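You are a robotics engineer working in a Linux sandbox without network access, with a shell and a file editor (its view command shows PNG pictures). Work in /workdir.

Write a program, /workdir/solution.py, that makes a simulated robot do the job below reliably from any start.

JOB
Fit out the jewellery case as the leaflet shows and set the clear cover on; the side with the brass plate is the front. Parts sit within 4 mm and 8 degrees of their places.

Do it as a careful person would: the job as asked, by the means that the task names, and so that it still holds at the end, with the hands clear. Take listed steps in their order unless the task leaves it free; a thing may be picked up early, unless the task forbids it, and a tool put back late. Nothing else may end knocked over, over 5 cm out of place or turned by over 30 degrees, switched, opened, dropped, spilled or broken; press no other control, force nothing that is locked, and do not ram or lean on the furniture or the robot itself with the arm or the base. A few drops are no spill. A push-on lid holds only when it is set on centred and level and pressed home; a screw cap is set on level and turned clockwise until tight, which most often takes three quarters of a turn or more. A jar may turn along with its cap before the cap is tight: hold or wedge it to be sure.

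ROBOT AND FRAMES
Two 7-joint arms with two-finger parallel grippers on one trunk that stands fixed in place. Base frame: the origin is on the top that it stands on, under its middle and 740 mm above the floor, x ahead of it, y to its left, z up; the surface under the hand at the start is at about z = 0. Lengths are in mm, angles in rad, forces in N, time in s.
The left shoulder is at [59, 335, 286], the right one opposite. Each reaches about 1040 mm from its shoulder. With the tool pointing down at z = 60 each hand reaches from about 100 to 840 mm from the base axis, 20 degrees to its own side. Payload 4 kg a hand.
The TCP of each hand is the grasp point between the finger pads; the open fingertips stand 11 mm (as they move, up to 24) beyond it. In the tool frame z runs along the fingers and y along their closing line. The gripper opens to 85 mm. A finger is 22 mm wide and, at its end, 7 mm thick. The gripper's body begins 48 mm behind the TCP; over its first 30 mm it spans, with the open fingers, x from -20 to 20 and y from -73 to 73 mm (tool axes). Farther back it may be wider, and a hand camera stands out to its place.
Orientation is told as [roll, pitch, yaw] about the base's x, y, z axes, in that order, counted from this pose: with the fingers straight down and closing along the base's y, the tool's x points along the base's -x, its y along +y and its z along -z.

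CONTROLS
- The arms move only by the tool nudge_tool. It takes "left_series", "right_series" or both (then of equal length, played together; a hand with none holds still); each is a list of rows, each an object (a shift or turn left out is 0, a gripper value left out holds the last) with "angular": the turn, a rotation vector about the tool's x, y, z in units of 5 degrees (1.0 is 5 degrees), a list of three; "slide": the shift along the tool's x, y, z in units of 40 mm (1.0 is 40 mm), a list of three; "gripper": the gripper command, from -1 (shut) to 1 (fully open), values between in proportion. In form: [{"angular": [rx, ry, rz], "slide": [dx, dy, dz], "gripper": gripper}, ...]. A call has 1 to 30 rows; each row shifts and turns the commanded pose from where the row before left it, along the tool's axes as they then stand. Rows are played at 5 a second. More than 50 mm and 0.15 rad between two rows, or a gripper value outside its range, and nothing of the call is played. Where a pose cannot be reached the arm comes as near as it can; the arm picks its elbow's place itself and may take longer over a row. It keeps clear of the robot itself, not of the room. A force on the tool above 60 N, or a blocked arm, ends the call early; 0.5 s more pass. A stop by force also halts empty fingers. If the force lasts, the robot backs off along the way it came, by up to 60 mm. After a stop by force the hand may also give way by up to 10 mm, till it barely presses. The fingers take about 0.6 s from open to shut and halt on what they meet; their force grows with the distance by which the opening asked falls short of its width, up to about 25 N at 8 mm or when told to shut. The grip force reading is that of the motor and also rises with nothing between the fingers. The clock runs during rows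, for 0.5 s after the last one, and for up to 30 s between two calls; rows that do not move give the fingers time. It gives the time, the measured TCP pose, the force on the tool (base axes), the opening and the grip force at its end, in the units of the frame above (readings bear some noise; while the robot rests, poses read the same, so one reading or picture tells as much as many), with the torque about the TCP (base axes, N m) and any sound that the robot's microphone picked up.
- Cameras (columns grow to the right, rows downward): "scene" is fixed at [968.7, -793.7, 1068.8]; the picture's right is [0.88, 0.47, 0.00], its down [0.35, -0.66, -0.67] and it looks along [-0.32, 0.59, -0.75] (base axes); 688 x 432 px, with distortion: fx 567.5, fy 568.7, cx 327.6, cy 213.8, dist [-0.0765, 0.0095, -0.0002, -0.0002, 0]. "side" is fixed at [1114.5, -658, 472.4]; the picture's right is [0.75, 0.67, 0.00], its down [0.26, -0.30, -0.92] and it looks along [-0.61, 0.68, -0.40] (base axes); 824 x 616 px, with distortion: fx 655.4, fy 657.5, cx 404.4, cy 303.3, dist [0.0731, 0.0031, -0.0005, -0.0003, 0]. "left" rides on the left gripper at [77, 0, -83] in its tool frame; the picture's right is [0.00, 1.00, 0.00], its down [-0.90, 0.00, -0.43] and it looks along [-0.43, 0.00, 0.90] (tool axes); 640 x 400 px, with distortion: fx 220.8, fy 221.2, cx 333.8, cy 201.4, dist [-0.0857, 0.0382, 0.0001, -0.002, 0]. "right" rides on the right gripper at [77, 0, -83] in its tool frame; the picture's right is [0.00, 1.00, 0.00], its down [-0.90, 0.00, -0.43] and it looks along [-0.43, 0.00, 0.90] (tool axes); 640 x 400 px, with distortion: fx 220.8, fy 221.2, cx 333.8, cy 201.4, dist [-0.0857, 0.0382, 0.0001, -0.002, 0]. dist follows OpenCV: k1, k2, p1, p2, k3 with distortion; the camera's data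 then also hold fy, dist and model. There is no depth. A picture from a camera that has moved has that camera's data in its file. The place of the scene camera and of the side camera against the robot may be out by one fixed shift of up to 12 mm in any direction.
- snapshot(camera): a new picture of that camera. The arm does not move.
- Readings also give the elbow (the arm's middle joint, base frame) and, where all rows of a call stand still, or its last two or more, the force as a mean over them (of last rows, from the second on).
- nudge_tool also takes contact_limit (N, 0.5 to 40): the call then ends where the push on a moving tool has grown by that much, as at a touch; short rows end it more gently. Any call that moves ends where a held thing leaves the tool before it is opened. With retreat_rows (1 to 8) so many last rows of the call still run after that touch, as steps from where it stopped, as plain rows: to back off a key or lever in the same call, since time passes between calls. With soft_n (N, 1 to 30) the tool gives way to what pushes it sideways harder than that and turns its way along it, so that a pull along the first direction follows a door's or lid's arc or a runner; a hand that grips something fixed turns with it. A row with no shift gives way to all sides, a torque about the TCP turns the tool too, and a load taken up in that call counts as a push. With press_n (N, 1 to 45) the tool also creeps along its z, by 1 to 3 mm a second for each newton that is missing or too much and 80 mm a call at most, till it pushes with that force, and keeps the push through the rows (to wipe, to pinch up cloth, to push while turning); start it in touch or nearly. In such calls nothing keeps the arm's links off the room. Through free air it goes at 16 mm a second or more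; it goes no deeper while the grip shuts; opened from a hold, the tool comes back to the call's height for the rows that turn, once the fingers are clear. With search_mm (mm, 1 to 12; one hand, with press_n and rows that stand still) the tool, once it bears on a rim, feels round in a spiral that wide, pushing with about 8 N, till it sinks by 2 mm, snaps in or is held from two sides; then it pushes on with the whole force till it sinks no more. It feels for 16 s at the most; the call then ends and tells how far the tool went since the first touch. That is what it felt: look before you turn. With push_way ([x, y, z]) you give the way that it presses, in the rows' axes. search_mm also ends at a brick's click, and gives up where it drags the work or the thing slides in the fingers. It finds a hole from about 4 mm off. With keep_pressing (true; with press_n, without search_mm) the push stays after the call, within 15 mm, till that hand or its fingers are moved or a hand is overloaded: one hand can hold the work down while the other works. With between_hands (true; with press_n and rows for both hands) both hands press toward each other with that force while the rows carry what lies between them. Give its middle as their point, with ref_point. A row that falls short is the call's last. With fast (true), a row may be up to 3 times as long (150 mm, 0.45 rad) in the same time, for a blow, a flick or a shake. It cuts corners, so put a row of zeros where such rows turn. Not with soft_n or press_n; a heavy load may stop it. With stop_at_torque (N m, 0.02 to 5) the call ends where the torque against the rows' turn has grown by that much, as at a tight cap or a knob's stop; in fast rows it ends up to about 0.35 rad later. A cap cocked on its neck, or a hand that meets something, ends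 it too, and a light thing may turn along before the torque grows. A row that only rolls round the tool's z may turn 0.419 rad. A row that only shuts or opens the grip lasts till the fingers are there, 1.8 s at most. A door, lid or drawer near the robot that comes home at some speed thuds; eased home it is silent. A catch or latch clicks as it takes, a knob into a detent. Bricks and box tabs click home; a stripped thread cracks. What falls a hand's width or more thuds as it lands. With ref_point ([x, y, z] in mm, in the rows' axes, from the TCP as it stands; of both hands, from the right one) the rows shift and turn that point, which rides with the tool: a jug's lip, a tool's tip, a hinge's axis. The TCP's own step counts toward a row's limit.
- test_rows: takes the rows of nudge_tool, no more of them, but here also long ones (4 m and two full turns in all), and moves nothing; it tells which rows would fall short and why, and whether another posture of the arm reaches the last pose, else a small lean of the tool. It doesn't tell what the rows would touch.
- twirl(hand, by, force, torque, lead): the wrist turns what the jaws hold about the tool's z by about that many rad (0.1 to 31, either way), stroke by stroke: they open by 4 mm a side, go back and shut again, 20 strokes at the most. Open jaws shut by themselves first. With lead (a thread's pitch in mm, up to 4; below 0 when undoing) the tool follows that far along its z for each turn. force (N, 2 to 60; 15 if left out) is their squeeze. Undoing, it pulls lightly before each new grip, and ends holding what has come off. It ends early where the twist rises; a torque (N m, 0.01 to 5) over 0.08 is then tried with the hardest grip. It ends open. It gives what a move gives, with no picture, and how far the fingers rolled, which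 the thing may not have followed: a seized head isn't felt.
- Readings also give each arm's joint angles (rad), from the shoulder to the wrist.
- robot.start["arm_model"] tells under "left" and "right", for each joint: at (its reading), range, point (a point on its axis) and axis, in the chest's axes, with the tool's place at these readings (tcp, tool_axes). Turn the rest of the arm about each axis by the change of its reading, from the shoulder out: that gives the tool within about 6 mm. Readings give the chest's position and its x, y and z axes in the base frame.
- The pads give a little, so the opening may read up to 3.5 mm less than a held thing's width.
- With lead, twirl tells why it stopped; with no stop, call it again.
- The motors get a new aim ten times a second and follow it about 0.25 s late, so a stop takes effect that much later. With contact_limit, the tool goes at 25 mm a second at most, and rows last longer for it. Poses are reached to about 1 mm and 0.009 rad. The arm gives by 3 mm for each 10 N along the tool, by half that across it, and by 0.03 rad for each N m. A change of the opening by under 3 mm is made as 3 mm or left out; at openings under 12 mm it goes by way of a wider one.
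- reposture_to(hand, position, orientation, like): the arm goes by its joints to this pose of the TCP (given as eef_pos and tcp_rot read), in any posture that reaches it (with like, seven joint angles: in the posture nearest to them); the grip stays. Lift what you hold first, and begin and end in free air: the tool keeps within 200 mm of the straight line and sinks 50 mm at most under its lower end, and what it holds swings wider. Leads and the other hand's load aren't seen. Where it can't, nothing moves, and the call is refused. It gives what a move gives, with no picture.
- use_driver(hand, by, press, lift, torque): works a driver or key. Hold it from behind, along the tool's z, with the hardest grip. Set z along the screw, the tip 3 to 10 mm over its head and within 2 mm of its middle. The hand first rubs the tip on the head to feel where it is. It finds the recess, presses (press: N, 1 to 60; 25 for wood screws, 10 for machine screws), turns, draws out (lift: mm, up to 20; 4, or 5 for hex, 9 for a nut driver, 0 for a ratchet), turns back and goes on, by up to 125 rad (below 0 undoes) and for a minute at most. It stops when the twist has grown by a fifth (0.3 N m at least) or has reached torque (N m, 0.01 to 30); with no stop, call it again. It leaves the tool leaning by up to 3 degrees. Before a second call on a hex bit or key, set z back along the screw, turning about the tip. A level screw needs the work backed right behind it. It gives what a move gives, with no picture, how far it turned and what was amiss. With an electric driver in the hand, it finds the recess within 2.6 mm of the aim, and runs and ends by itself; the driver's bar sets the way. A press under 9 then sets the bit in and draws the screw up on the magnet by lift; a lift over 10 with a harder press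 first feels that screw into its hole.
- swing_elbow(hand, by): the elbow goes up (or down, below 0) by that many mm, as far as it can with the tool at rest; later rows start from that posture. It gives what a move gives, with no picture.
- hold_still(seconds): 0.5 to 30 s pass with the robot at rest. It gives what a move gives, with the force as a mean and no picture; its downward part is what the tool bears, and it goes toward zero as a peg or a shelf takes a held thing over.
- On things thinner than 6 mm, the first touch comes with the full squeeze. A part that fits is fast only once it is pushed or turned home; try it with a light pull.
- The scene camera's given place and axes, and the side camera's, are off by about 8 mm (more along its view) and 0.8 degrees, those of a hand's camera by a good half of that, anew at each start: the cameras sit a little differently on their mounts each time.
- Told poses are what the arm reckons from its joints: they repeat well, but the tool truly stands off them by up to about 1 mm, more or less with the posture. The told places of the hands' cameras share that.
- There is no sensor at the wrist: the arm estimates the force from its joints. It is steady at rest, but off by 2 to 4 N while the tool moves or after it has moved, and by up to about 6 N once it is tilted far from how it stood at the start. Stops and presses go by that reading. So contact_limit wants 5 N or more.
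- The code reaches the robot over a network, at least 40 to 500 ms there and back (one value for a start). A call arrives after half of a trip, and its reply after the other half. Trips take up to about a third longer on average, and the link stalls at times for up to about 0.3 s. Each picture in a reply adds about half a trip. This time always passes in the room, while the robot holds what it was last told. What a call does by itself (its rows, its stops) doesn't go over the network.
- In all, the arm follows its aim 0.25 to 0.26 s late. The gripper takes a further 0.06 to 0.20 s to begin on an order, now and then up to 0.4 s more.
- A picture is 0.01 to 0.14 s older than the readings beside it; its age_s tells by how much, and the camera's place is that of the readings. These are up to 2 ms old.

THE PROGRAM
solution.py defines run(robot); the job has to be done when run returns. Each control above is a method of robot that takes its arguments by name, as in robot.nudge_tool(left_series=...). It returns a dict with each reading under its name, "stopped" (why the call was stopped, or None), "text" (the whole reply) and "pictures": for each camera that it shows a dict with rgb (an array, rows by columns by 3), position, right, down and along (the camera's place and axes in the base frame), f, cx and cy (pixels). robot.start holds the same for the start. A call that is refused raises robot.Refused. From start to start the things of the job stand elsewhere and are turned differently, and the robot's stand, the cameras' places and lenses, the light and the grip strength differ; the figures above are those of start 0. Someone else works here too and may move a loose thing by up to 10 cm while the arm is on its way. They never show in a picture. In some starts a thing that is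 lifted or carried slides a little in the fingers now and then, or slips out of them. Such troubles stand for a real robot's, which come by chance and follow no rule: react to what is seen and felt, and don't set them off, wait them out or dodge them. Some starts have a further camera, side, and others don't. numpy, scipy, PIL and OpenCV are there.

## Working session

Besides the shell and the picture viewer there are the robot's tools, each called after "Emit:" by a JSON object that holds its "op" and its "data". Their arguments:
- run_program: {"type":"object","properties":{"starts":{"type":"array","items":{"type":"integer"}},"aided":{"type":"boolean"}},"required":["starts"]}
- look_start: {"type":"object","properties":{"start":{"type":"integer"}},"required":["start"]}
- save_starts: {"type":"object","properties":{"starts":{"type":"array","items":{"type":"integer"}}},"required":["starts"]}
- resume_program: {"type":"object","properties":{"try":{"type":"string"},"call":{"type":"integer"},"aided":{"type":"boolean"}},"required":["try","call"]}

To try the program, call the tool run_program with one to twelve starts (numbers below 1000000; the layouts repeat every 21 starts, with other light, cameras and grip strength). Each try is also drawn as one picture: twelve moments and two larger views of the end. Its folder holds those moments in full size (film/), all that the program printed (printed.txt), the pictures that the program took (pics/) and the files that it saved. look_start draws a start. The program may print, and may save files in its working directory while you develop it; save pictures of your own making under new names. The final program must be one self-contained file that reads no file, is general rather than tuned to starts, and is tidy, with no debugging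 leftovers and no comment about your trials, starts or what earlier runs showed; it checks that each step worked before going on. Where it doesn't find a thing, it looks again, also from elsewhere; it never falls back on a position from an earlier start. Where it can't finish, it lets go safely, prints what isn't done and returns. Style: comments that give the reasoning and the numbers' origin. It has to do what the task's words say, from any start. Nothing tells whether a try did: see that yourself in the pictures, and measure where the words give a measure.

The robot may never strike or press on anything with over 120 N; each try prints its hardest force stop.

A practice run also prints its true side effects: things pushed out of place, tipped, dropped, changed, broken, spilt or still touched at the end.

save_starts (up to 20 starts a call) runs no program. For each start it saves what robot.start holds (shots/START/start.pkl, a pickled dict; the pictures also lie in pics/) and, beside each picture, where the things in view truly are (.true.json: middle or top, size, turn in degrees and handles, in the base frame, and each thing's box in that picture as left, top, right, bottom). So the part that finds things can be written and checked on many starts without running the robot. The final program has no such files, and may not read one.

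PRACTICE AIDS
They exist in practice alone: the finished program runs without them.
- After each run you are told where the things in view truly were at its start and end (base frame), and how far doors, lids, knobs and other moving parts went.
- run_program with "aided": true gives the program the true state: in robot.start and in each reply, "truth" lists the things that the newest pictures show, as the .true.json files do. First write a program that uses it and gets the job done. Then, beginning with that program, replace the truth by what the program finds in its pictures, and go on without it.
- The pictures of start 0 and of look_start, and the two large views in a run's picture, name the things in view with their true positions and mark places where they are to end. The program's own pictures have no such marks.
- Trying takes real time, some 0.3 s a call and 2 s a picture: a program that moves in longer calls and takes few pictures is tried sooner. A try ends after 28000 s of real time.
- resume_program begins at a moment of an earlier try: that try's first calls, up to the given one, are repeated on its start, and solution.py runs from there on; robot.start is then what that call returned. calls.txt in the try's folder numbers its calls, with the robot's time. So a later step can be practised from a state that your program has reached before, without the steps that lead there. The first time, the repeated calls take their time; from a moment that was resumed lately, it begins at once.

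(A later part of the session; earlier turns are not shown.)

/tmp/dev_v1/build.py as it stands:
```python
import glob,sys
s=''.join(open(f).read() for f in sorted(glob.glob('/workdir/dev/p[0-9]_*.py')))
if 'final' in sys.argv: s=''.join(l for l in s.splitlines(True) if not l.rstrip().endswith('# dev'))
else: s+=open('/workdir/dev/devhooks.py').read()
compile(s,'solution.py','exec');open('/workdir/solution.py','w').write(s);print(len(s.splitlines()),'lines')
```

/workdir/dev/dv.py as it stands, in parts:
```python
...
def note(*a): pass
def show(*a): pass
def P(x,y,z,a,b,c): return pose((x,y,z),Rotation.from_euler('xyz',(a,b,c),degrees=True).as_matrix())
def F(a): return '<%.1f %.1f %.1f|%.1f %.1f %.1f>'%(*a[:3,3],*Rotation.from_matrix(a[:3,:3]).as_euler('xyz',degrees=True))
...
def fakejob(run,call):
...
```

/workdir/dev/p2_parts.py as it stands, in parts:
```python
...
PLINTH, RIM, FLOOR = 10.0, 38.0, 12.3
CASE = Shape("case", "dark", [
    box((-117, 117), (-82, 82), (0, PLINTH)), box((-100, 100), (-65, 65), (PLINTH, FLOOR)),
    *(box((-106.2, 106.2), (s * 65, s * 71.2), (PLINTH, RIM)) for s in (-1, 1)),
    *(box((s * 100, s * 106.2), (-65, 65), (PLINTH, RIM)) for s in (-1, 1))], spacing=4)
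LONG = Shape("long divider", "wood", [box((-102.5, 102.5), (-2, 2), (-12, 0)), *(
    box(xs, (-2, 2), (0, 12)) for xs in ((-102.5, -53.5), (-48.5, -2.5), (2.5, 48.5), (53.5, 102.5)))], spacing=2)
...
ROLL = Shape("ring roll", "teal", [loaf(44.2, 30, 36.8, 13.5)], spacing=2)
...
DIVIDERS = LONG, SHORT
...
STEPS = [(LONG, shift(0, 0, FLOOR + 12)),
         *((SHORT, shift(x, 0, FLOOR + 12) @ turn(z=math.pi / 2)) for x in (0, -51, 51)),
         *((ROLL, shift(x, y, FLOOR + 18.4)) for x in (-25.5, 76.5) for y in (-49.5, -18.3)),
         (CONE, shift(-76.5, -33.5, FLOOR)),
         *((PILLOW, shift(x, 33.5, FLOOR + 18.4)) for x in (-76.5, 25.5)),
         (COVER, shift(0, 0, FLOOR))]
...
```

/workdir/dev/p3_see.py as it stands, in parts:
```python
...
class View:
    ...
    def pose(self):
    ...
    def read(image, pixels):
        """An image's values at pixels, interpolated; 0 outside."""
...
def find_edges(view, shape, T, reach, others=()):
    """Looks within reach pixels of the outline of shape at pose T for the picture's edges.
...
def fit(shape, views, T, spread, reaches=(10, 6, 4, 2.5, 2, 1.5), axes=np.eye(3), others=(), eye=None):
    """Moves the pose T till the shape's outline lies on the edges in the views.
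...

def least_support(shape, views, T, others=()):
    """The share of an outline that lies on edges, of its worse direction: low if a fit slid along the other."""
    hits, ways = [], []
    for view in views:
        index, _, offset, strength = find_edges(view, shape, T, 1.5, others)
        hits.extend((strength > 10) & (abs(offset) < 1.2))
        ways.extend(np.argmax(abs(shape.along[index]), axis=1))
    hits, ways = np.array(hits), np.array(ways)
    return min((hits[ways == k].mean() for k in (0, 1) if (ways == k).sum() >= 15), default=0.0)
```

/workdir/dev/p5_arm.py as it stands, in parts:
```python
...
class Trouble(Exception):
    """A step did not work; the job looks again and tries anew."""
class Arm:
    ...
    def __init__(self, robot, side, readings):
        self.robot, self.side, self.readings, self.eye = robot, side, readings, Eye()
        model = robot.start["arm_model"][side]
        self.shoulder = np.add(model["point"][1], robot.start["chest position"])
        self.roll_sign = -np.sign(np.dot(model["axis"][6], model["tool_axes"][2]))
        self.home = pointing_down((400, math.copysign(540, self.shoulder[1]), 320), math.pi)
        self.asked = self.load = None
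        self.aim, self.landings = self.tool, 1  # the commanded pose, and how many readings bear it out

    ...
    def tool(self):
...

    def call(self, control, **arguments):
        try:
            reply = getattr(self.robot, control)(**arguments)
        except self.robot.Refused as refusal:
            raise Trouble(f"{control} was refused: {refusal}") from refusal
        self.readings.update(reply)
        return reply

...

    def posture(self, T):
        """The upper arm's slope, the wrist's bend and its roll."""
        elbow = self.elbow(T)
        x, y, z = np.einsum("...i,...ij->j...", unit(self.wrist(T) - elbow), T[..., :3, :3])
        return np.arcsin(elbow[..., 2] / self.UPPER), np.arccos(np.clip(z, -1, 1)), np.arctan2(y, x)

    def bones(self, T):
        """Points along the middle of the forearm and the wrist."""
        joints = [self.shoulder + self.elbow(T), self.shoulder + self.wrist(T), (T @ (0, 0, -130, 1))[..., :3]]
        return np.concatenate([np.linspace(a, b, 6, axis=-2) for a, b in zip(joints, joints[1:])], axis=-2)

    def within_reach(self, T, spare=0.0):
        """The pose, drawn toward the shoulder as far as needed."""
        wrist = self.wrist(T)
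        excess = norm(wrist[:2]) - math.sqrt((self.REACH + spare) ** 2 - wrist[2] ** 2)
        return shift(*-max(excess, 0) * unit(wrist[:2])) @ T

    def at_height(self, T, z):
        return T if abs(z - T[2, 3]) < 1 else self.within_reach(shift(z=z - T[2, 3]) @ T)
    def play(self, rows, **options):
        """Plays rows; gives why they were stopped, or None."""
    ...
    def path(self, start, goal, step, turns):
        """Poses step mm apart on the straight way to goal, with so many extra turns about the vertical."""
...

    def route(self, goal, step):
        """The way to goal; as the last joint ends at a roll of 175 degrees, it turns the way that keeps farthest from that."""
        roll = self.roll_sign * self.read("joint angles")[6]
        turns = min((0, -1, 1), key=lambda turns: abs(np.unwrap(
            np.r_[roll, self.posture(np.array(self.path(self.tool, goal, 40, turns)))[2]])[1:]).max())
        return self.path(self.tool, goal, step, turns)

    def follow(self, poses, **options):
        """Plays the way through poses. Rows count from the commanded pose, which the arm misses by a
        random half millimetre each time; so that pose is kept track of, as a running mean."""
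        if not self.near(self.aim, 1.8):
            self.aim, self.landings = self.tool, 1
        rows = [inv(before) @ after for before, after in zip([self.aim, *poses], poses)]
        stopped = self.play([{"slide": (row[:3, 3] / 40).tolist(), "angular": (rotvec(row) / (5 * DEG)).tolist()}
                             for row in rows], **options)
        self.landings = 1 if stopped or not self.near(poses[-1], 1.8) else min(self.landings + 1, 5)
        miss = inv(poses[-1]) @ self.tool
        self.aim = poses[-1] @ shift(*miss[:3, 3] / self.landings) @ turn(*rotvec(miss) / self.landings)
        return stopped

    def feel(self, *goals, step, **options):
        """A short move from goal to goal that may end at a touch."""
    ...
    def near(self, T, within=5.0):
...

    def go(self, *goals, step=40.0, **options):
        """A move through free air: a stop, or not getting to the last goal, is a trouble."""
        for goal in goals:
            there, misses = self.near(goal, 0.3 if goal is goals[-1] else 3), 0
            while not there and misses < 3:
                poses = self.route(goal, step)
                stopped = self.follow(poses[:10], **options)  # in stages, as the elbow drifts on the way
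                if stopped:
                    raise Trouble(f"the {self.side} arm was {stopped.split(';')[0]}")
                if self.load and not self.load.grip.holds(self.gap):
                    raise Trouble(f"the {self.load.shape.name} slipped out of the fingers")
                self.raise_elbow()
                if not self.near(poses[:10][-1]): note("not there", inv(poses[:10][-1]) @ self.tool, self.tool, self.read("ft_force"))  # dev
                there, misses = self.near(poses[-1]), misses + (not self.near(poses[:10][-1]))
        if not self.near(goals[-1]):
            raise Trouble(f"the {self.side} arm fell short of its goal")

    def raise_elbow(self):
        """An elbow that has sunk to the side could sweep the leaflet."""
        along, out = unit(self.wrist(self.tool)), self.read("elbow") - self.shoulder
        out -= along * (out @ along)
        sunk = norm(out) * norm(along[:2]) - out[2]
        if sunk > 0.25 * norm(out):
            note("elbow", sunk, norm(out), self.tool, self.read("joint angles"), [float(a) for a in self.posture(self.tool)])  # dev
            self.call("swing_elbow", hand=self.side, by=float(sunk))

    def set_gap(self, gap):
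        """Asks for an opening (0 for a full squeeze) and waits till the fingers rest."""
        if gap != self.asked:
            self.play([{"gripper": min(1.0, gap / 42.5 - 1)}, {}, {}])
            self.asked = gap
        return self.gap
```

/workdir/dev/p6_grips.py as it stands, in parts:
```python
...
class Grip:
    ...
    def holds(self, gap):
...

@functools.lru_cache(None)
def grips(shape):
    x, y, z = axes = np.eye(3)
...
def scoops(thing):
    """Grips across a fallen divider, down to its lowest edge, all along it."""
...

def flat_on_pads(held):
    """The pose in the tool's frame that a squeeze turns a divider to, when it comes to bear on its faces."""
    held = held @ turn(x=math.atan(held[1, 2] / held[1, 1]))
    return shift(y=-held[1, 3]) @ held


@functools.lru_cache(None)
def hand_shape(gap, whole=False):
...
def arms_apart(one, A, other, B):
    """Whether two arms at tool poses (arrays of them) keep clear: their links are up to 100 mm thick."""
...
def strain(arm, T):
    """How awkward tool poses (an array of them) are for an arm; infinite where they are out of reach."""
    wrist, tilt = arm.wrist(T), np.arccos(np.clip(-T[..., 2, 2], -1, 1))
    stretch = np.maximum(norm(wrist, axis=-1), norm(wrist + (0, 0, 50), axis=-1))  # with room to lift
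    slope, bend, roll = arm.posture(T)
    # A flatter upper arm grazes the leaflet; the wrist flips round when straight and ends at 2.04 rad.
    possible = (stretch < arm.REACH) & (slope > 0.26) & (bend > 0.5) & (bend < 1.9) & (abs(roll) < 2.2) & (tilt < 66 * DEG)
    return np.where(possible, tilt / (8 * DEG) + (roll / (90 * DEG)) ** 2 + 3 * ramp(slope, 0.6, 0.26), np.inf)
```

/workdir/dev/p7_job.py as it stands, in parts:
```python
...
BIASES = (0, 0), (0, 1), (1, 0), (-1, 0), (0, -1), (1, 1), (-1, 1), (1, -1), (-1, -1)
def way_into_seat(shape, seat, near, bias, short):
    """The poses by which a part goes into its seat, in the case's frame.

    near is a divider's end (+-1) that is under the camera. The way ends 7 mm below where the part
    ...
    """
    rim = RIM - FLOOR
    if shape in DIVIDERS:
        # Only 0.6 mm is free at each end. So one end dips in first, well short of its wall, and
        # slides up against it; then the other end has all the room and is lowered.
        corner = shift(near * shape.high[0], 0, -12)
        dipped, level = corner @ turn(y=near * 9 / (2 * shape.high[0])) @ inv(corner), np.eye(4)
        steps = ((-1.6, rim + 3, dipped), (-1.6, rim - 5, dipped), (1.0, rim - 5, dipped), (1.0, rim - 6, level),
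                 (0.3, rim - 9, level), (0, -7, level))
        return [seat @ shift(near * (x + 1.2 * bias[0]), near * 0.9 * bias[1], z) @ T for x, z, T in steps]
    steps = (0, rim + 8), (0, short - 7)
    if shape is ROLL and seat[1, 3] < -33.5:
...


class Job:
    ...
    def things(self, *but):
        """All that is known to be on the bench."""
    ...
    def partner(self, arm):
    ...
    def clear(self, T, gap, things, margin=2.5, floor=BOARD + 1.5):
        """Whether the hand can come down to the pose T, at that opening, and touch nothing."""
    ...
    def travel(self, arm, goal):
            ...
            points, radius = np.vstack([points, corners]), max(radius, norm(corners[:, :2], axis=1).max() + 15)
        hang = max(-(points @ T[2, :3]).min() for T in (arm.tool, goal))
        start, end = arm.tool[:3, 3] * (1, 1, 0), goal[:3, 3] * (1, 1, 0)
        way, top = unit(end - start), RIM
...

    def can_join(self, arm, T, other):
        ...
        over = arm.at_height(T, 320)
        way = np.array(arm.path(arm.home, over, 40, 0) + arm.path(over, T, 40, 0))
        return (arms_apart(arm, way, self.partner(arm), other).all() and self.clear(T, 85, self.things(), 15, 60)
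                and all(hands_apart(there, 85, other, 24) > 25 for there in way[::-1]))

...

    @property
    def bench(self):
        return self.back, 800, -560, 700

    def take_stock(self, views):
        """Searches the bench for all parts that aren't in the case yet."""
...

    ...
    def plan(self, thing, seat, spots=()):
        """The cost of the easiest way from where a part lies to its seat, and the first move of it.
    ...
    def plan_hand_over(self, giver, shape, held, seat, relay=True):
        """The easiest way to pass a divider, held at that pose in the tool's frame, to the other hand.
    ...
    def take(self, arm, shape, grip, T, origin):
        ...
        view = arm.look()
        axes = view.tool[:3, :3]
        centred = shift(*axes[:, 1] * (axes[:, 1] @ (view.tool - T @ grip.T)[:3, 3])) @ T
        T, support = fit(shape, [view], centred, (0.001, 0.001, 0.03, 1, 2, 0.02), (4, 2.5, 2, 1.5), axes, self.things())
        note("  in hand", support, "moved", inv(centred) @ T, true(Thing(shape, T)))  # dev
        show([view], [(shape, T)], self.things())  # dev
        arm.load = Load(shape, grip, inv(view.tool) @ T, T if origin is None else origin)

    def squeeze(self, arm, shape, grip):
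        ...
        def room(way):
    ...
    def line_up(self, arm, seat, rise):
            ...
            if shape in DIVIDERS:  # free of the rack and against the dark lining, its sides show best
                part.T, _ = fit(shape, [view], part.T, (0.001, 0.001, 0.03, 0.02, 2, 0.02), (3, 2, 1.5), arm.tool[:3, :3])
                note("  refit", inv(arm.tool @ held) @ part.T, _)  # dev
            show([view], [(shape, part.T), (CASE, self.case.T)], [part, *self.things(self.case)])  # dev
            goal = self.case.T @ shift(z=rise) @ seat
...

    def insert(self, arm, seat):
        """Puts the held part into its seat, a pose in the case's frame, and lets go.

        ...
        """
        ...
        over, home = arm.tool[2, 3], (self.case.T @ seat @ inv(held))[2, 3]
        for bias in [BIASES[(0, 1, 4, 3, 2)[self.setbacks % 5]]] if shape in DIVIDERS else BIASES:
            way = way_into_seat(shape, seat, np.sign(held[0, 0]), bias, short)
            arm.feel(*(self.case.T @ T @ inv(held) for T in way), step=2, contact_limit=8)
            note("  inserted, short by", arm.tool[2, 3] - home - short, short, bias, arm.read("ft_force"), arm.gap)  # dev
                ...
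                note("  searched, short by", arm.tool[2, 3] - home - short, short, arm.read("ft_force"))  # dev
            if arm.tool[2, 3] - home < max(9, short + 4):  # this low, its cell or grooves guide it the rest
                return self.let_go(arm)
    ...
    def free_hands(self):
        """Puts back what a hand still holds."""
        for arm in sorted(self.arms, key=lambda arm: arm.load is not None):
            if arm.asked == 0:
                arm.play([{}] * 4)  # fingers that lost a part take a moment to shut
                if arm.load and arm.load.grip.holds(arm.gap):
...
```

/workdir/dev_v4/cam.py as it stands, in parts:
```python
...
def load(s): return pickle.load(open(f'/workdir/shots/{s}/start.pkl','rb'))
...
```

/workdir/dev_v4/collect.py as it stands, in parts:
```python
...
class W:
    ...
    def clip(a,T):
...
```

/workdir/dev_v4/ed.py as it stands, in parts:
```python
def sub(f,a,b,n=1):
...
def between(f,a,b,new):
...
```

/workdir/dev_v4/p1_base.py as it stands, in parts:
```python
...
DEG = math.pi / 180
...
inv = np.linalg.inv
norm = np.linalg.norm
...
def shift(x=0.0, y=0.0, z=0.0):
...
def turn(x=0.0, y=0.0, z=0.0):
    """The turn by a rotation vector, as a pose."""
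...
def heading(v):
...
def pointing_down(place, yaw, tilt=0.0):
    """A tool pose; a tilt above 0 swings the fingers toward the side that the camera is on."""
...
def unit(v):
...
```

```bash
cd /workdir; cp -r dev dev_v5; cat dev/ed.py; python3 - <<'P'
import sys;sys.path.insert(0,'dev')
from ed import *
f='p5_arm.py'
between(f,'    def posture(self, T):','    def bones(self, T):','''    def posture(self, T):
        """The upper arm's slope; the way that the wrist bends (0 is down), how far it bends, and its roll."""
        elbow, wrist = self.elbow(T), self.wrist(T)
        forearm, aside, fingers = unit(wrist - elbow), unit(np.cross((0, 0, 1), wrist)), T[..., :3, 2]
        x, y, z = np.einsum("...i,...ij->j...", forearm, T[..., :3, :3])
        way = np.arctan2((fingers * aside).sum(axis=-1), (fingers * np.cross(aside, forearm)).sum(axis=-1))
        return np.arcsin(elbow[..., 2] / self.UPPER), way, np.arccos(np.clip(z, -1, 1)), np.arctan2(y, x)

    def leeway(self, poses, roll):
        """The least angle by which a way, begun at that roll, keeps off the joints' ends and off a straight wrist.

        The wrist bends by 2.04 rad and rolls by 3.05; the elbow folds till the wrist is 230 mm from the shoulder.
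        """
        _, way, bend, rolls = self.posture(np.array(poses))
        return min(bend.min() - 0.3, 2.0 - bend.max(), 2.3 - abs(way).max(), 3.0 - abs(np.unwrap(np.r_[roll, rolls])[1:]).max(),
                   (norm(self.wrist(np.array(poses)), axis=1).min() - 250) / self.FORE)

''')
between(f,'    def route(self, goal, step):','    def follow(self','''    def route(self, start, goal, step, roll):
        """The shortest way to goal with leeway: turning either way round, and if need be with the fingers down meanwhile."""
        one, other = (pointing_down(T[:3, 3], heading(T[:3, 1]) - math.pi / 2) for T in (start, goal))
        ways = [self.path(start, goal, step, turns) for turns in (0, -1, 1)]
        ways += [self.path(start, one, step, 0) + self.path(one, other, step, turns) + self.path(other, goal, step, 0)
                 for turns in (0, -1, 1)]
        return max(ways, key=lambda way: min(self.leeway(way, roll), 0.15) - len(way) * step / 1e5)

''')
sub(f,'''    def call(self, control''','''    @property
    def roll(self):
        return self.roll_sign * self.read("joint angles")[6]

    def call(self, control''')
between(f,'        for goal in goals:\n            there','        if not self.near(goals[-1]):','''        for goal in goals:
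            for attempt in range(0 if self.near(goal, 0.3 if goal is goals[-1] else 3) else 4):
                poses = self.route(self.tool, goal, step, self.roll)
                if self.leeway(poses, self.roll) < 0: note("tight", self.leeway(poses, self.roll), self.tool, goal)  # dev
                if all(self.stage(poses[k:k + 10], **options) for k in range(0, len(poses), 10)):
                    break
''')
sub(f,'''    def go(self, *goals''','''    def stage(self, poses, **options):
        """A part of a way, short enough for the elbow not to drift far; tells whether the arm kept to it."""
        stopped = self.follow(poses, **options)
        if stopped:
            raise Trouble(f"the {self.side} arm was {stopped.split(';')[0]}")
        if self.load and not self.load.grip.holds(self.gap):
            raise Trouble(f"the {self.load.shape.name} slipped out of the fingers")
        if self.sag() > 100:  # an elbow that has sunk to the side could sweep the leaflet
            note("elbow", self.sag(), self.tool, self.read("joint angles"))  # dev
            self.call("swing_elbow", hand=self.side, by=float(self.sag()))
        if not self.near(poses[-1], 2.4): note("not there", inv(poses[-1]) @ self.tool, self.tool, self.read("ft_force"), self.read("joint angles"))  # dev
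        return self.near(poses[-1], 2.4)

    def go(self, *goals''')
between(f,'    def raise_elbow(self):','    def set_gap(','''    def sag(self):
        """How far the elbow is under the highest place that it could swing to."""
        along, out = unit(self.wrist(self.tool)), self.read("elbow") - self.shoulder
        out -= along * (out @ along)
        return norm(out) * norm(along[:2]) - out[2]

    def unwind(self):
        """An arm with a flipped wrist or a sunk elbow can't follow straight ways; it goes home by its joints."""
        if self.read("joint angles")[5] * self.easy[5] < 0 or self.sag() > 100:
            note("unwind", self.side, self.tool, self.read("joint angles"), self.sag())  # dev
            self.feel(self.at_height(self.tool, 320), step=20)
            self.call("reposture_to", hand=self.side, position=self.home[:3, 3].tolist(), orientation=[0, 0, math.pi], like=self.easy)

''')
sub(f,'''        self.asked = self.load = None
''','''        self.easy = [*model["at"][:6], 0.0]  # the first posture, with the wrist's roll in its middle
        self.asked = self.load = None
''')
f='p6_grips.py'
sub(f,'''    slope, bend, roll = arm.posture(T)
    # A flatter upper arm grazes the leaflet; the wrist flips round when straight and ends at 2.04 rad.
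    possible = (stretch < arm.REACH) & (slope > 0.26) & (bend > 0.5) & (bend < 1.9) & (abs(roll) < 2.2) & (tilt < 66 * DEG)
''','''    slope, way, bend, roll = arm.posture(T)
    # A flatter upper arm grazes the leaflet; the other bounds leave leeway for the way there.
    possible = ((stretch < arm.REACH) & (norm(wrist, axis=-1) > 300) & (slope > 0.26) & (abs(way) < 1.75)
                & (bend > 0.5) & (bend < 1.9) & (abs(roll) < 2.2) & (tilt < 66 * DEG))
''')
between(f,'def flat_on_pads(held):','@functools.lru_cache(None)\ndef hand_shape','''def flat_on_pads(held):
    """The pose in the tool's frame that a squeeze turns a divider to, when it comes to bear on its faces."""
    axis = np.cross(held[:3, 1] * np.sign(held[1, 1]), (0, 1, 0))
    return pose(held[:3, 3] * (1, 0, 1), (turn(*unit(axis) * math.asin(norm(axis))) @ held)[:3, :3])


''')
f='p7_job.py'
sub(f,'''        hang = max(-(points @ T[2, :3]).min() for T in (arm.tool, goal))
''','''        hang = max(-(points @ T[2, :3]).min() for T in (arm.tool, *arm.route(arm.tool, goal, 40, arm.roll)))
''')
sub(f,'''        way = np.array(arm.path(arm.home, over, 40, 0) + arm.path(over, T, 40, 0))
        return (arms_apart(arm, way, self.partner(arm), other).all() and self.clear(T, 85, self.things(), 15, 60)
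                and all(''','''        way = np.array(arm.route(arm.home, over, 40, 0) + arm.path(over, T, 40, 0))
        return (arm.leeway(way, 0) > 0 and arms_apart(arm, way, self.partner(arm), other).all()
                and self.clear(T, 85, self.things(), 15, 60) and all(''')
between(f,'''        axes = view.tool[:3, :3]
        centred''','''        note("  in hand"''','''        axes = view.tool[:3, :3]
        if shape in DIVIDERS:
            centred, twist, reaches = view.tool @ flat_on_pads(inv(view.tool) @ T), 0.0005, (4, 2.5, 2, 1.5)
        else:  # a wider search would take the cone's foot for its shaded lower edge
            centred, twist, reaches = shift(*axes[:, 1] * (axes[:, 1] @ (view.tool - T @ grip.T)[:3, 3])) @ T, 0.03, (2, 1.5, 1.5)
        T, support = fit(shape, [view], centred, (0.0005, 0.0005, twist, 1, 2, 0.02), reaches, axes, self.things())
''')
between(f,'''                part.T, _ = fit(shape, [view], part.T''','''            show([view], [(shape, part.T), (CASE''','''                part.T = max((part.T @ shift(y=y / 10) for y in range(-18, 19)), key=lambda T: crispness(shape, view, T))
                note("  refit", inv(arm.tool @ held) @ part.T, inv(arm.tool) @ part.T)  # dev
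''')
sub('p3_see.py','''def least_support(''','''def crispness(shape, view, T):
    """How strong the edges right under an outline are: it tells which of two close edges is which."""
    _, _, offset, strength = find_edges(view, shape, T, 1.5)
    return (strength * np.exp(-offset ** 2)).sum()


def least_support(''')
between(f,'''    rim = RIM - FLOOR
    if shape in DIVIDERS:''','''    steps = (0, rim + 8), (0, short - 7)''','''    rim = RIM - FLOOR
    if shape in DIVIDERS:
        # Only 0.6 mm is free at each end. So one end dips in first, well short of its wall, and slides up
        # against it; then the other has all the room. Each end is swayed to find its groove, which has 1 mm play.
        corner, sway = shift(near * shape.high[0], 0, -12), (0, 1.7, 1.7, -1.7, -1.7, 0)
        steps = ((-1.6, 3, 12, [0]), (-1.6, -2, 7, sway), (-1.6, -5, 4, [0]), (1, -5, 4, sway), (1, -5, -2, sway),
                 (1, -6, -6, [0]), (0.3, -9, -9, [0]), (0, -rim - 7, -rim - 7, [0]))
        return [seat @ shift(near * x, y, rim + low) @ corner @ turn(y=near * (high - low) / (2 * shape.high[0])) @ inv(corner)
                for x, low, high, ys in steps for y in ys]
''')
sub(f,'''        for bias in [BIASES[(0, 1, 4, 3, 2)[self.setbacks % 5]]] if shape in DIVIDERS else BIASES:''','''        for bias in BIASES[:1] if shape in DIVIDERS else BIASES:''')
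sub(f,'''            if arm.tool[2, 3] - home < max(9, short + 4):  # this low, its cell or grooves guide it the rest''','''            # This low, its cell guides a part the rest of the way; a divider with an end on the rim stays 8 mm up.
            if arm.tool[2, 3] - home < (4 if shape in DIVIDERS else max(9, short + 4)):''')
sub(f,'''        for arm in sorted(self.arms, key=lambda arm: arm.load is not None):
''','''        for arm in sorted(self.arms, key=lambda arm: arm.load is not None):
            arm.unwind()
''')
P
grep -n "posture(\|raise_elbow" dev/p*.py; python3 -c "
import pickle;print(pickle.load(open('shots/3/start.pkl','rb'))['arm_model']['left']['at'])
import glob,numpy as np
for s in ('left','right'):
    a=np.array([pickle.load(open(f,'rb'))['arm_model'][s]['at'] for f in glob.glob('shots/*/start.pkl')]);print(a.min(0),a.max(0))"; cat dev/extra_drop.py
```

```text
def sub(f,a,b,n=1):
    f='/workdir/dev/'+f;s=open(f).read();assert s.count(a)>=1,(f,a[:80]);open(f,'w').write(s.replace(a,b) if n==0 else s.replace(a,b,n))
def between(f,a,b,new):
    "replace from the start of a up to (not including) b"
    f='/workdir/dev/'+f;s=open(f).read();i=s.index(a);j=s.index(b,i+1) if b else len(s);open(f,'w').write(s[:i]+new+s[j:])
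dev/p5_arm.py:64:    def posture(self, T):
dev/p5_arm.py:77:        _, way, bend, rolls = self.posture(np.array(poses))
dev/p6_grips.py:106:    slope, way, bend, roll = arm.posture(T)
[0.57317, 0.45483, 1.23587, 1.71461, -0.44576, 1.29486, -2.38377]
[-0.9163  -0.60371 -1.41302  1.39644 -0.53861  1.15646 -2.83145] [2.05792 0.56531 1.26816 1.77186 0.55501 1.61513 2.69828]
[-0.80128  0.10647 -1.51337  1.2884  -0.32498  1.20882 -2.58728] [0.82432 0.64176 0.76515 1.74341 0.63984 1.53973 2.59914]

# ---- scenario: drop a divider on purpose once, then go on as usual
import random
_line_up=Job.line_up;_rng=[None];_todo=[]
def _line_up2(self,arm,seat,rise):
    if _rng[0] is None:
        _rng[0]=rng=random.Random(int(1000*abs(_start_x[0])));_todo.extend(_PLAN(rng))
    rng=_rng[0]
    if _todo and _todo[0][0]<=len(self.seated):
        _,lo,hi=_todo.pop(0);a=arm.tool;b=self.case.T@shift(z=rise+20)@seat@inv(arm.load.held)
        ps=[a]+arm.path(a,b,10,0);f=rng.uniform(lo,hi);g=ps[int(f*(len(ps)-1))].copy();g[2,3]=b[2,3]
        self.travel(arm,g);d=inv(arm.tool)[:3,:3]@unit((b-a)[:3,3]*(1,1,0))*rng.choice((.4,.8))
        arm.load=None;arm.play([{'slide':d.tolist(),'gripper':1.0},{'slide':d.tolist()},{},{},{}]);arm.asked=85
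        note('DROP',f);raise Trouble('dropped on purpose')
    return _line_up(self,arm,seat,rise)
Job.line_up=_line_up2
_start_x=[0];_run0=_run
def _run(robot):
    _start_x[0]=robot.start['left_eef_pos'][0];_run0(robot)
def _PLAN(rng): return [(0,0.05,0.7),(2,0.05,0.9)]
_ALL=STEPS[:];STEPS_LIMIT=4
_adv=Job.advance
def _adv2(self,shape,seat):
    if len(self.seated)>=STEPS_LIMIT: self.setbacks=99;return
    _adv(self,shape,seat)
Job.advance=_adv2
```

```bash
cd /workdir; for r in runs/01[679]_* runs/023_*; do awk '/gripped/{p=0} /gripped short/{p=1} /inserted/{if(p)printf "%d ", $6} /searched/{if(p)printf "(s%d) ", $6}' $r/log.txt; echo -n "| "; done; echo; grep -h TROUBLE runs/01[679]_*/log.txt runs/023_*/log.txt | cut -d' ' -f4- | sed -E 's/row [0-9]+//; s/(left|right)//g' | sort | uniq -c | sort -rn
```

```text
| | 9 (s-2) 0 0 | | | | | | | | | | 0 0 0 | 0 0 0 | 0 0 22 32 32 0 | 0 0 -1 | 2 11 (s11) | 0 0 0 | 0 0 0 | 9 (s0) 0 0 | 0 0 0 | 0 0 0 | 0 0 0 | 0 0 0 | 10 (s0) 0 0 | 0 23 0 0 | 0 0 0 | 9 (s0) 0 0 | 0 0 0 | 0 0 0 | 0 0 0 | | -1 9 (s-1) 0 | | 
     40 the  arm fell short of its goal
     20 the  arm was stopped in  ( hand): the held thing  the tool
     11 the ring cone could not be brought over its place
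     10 the  arm was stopped in  ( hand): the force on the tool changed by as much as was asked
      8 the ring roll could not be brought over its place
      7 the long divider did not go in
      7 no watch pillow is to be seen
      4 the  arm was stopped in  ( hand): the force on the tool passed its limit at 62 N (the readings are from after the stop) (hand on the other arm)
      4 the  arm was stopped in  ( hand): the force on the tool passed its limit at 60 N (the readings are from after the stop) (hand on the other arm)
      3 the ring roll does not sit in its place
      3 the ring cone did not go in
      3 the  arm was stopped in  ( hand): the arm was blocked (upper arm on something outside)
      2 there was no room to grip the watch pillow
      2 the short divider did not go in
      2 the ring roll is not where it was
      2 the ring roll did not go in
      2 the long divider is not where it was
      2 the long divider does not sit in its place
      2 the  arm was stopped in  ( hand): the force on the tool passed its limit at 73 N (the readings are from after the stop) (hand on the other arm)
      2 the  arm was stopped in  ( hand): the force on the tool passed its limit at 72 N (the readings are from after the stop) (hand on the other arm)
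      2 the  arm was stopped in  ( hand): the force on the tool passed its limit at 64 N (the readings are from after the stop) (hand on the other arm)
      1 there was no room to grip the ring roll
      1 there was no room to grip the long divider
      1 the watch pillow does not sit in its place
      1 the watch pillow could not be brought over its place
      1 the short divider could not be brought over its place
      1 the fingers did not close on the watch pillow
      1 the fingers did not close on the ring roll
      1 the  arm was stopped in  ( hand): the force on the tool passed its limit at 78 N (the readings are from after the stop) (hand on the other arm)
      1 the  arm was stopped in  ( hand): the force on the tool passed its limit at 76 N (the readings are from after the stop) (hand on the other arm)
      1 the  arm was stopped in  ( hand): the force on the tool passed its limit at 75 N (the readings are from after the stop) (hand on the other arm)
      1 the  arm was stopped in  ( hand): the force on the tool passed its limit at 74 N (the readings are from after the stop) (hand on the other arm)
      1 the  arm was stopped in  ( hand): the force on the tool passed its limit at 70 N (the readings are from after the stop) (hand on the other arm)
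      1 the  arm was stopped in  ( hand): the force on the tool passed its limit at 68 N (the readings are from after the stop) (hand on the other arm)
      1 the  arm was stopped in  ( hand): the force on the tool passed its limit at 65 N (the readings are from after the stop) (hand on the other arm)
      1 the  arm was stopped in  ( hand): the force on the tool passed its limit at 63 N (the readings are from after the stop) (hand on the other arm)
      1 the  arm was stopped in  ( hand): the force on the tool passed its limit at 60 N (the readings are from after the stop)
      1 the  arm was stopped in  ( hand): the arm was blocked (hand on the other arm)
      1 nudge_tool was refused:  steps farther than a row can; nothing moved
```

```bash
cd /workdir; python3 - <<'P'
import sys;sys.path.insert(0,'dev')
from ed import *
f='p7_job.py'
between(f,'''        # Only 0.6 mm is free''','''    steps = (0, rim + 8), (0, short - 7)''','''        # Only 0.6 mm is free at each end. So one end dips in first, well short of its wall, and slides up
        # against it; then the other has all the room. The long one's ends, far from the hand, may miss
        # their grooves by more than the 1 mm of play, so each is swayed as it comes to bear.
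        corner = shift(near * shape.high[0], 0, -12)
        sway = (0, 1.7, 1.7, -1.7, -1.7, 1, 0) if shape is LONG else [0]
        steps = ((-1.6, 3, 12, [0]), (-1.6, -2, 7, sway), (-1.6, -5, 4, [0]), (1, -5, 4, sway), (1, -5, -2, sway),
                 (1, -6, -6, [0]), (0.3, -9, -9, [0]), (0, -rim - 7, -rim - 7, [0]))
        return [seat @ shift(near * x + 1.2 * bias[0], y, rim + low) @ corner
                @ turn(y=near * (high - low) / (2 * shape.high[0])) @ inv(corner) for x, low, high, ys in steps for y in ys]
''')
sub(f,'for bias in BIASES[:1] if shape in DIVIDERS else BIASES:','for bias in [BIASES[self.setbacks]] if shape in DIVIDERS else BIASES:')
sub(f,'for T in way), step=2, contact_limit=8)','for T in way), step=2, contact_limit=12 if shape is LONG else 8)')
P
cat > dev/t52.py <<'P'
from dv import *
import time
def rr(arm,a,b):
    roll=arm.posture(a)[3];w=arm.route(a,b,40,roll);d=[arm.leeway(arm.path(a,b,40,t),roll) for t in (0,-1,1)]
    print('   route',len(w),'%.2f'%arm.leeway(w,roll),'direct',np.round(d,2))
job=fakejob('023_start61',71);th=[t for t in job.loose if t.shape is LONG][0];th.T=P(446.2,264.7,18,0,0,89.9)
t=time.time();print(job.plan(th,STEPS[0][1]))
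for g in scoops(th)[:8]:
    for arm in job.arms:
        if strain(arm,th.T@g.T)<np.inf:
            c,T,m=job.plan_hand_over(arm,LONG,inv(g.T),STEPS[0][1]);print(arm.side,g.T[0,3],'%.1f'%c,T is not None and (F(T),F(T@inv(g.T)@m.grip.T),m.seat is None),'%.1fs'%(time.time()-t))
            if m: rr(arm,shift(z=150)@th.T@g.T,T)
job=fakejob('023_start28',364);th=min((t for t in job.loose if t.shape is ROLL),key=lambda t:norm(t.middle-(645,-154,21)));th.T=P(645.3,-153.9,21.2,85.8,-0.2,179.3)
spots=[(478,470),(646,-12),(490,436),(608,-8),(496,382),(446,486),(656,-46),(658,-100),(484,506),(448,450)]
t=time.time();c,m=job.plan(th,STEPS[7][1],spots);print(c,m.arm.side,F(th.T@m.grip.T),F(m.rest@m.grip.T),time.time()-t)
rr(m.arm,shift(z=80)@th.T@m.grip.T,shift(z=80)@m.rest@m.grip.T)
rr(job.left,P(645.4,-138.1,120,179.7,-35.8,-90.8),P(478,450,120,180,54,-130))
P
cd dev; python3 t52.py
```

```text
(inf, None)
right -13.0 44.0 ('<496.0 160.0 196.4|180.0 -30.0 75.0>', '<525.0 268.3 246.1|180.0 60.0 75.0>', True) 0.7s
   route 6 0.36 direct [ 0.36 -2.37 -4.2 ]
right -22.38888888888889 44.0 ('<496.0 160.0 191.7|180.0 -30.0 75.0>', '<527.1 276.2 246.1|180.0 60.0 75.0>', True) 1.4s
   route 6 0.35 direct [ 0.35 -2.36 -4.21]
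34.1299558563123 left <645.6 -137.5 44.0|179.8 -35.8 -90.6> <478.0 448.5 42.5|-180.0 50.0 -90.0> 0.8001937866210938
   route 16 0.59 direct [ 0.59 -3.89 -2.74]
   route 17 0.05 direct [ 0.05 -3.94 -0.8 ]
```

```bash
cd /workdir; python3 dev/build.py
```

```text
1762 lines
```

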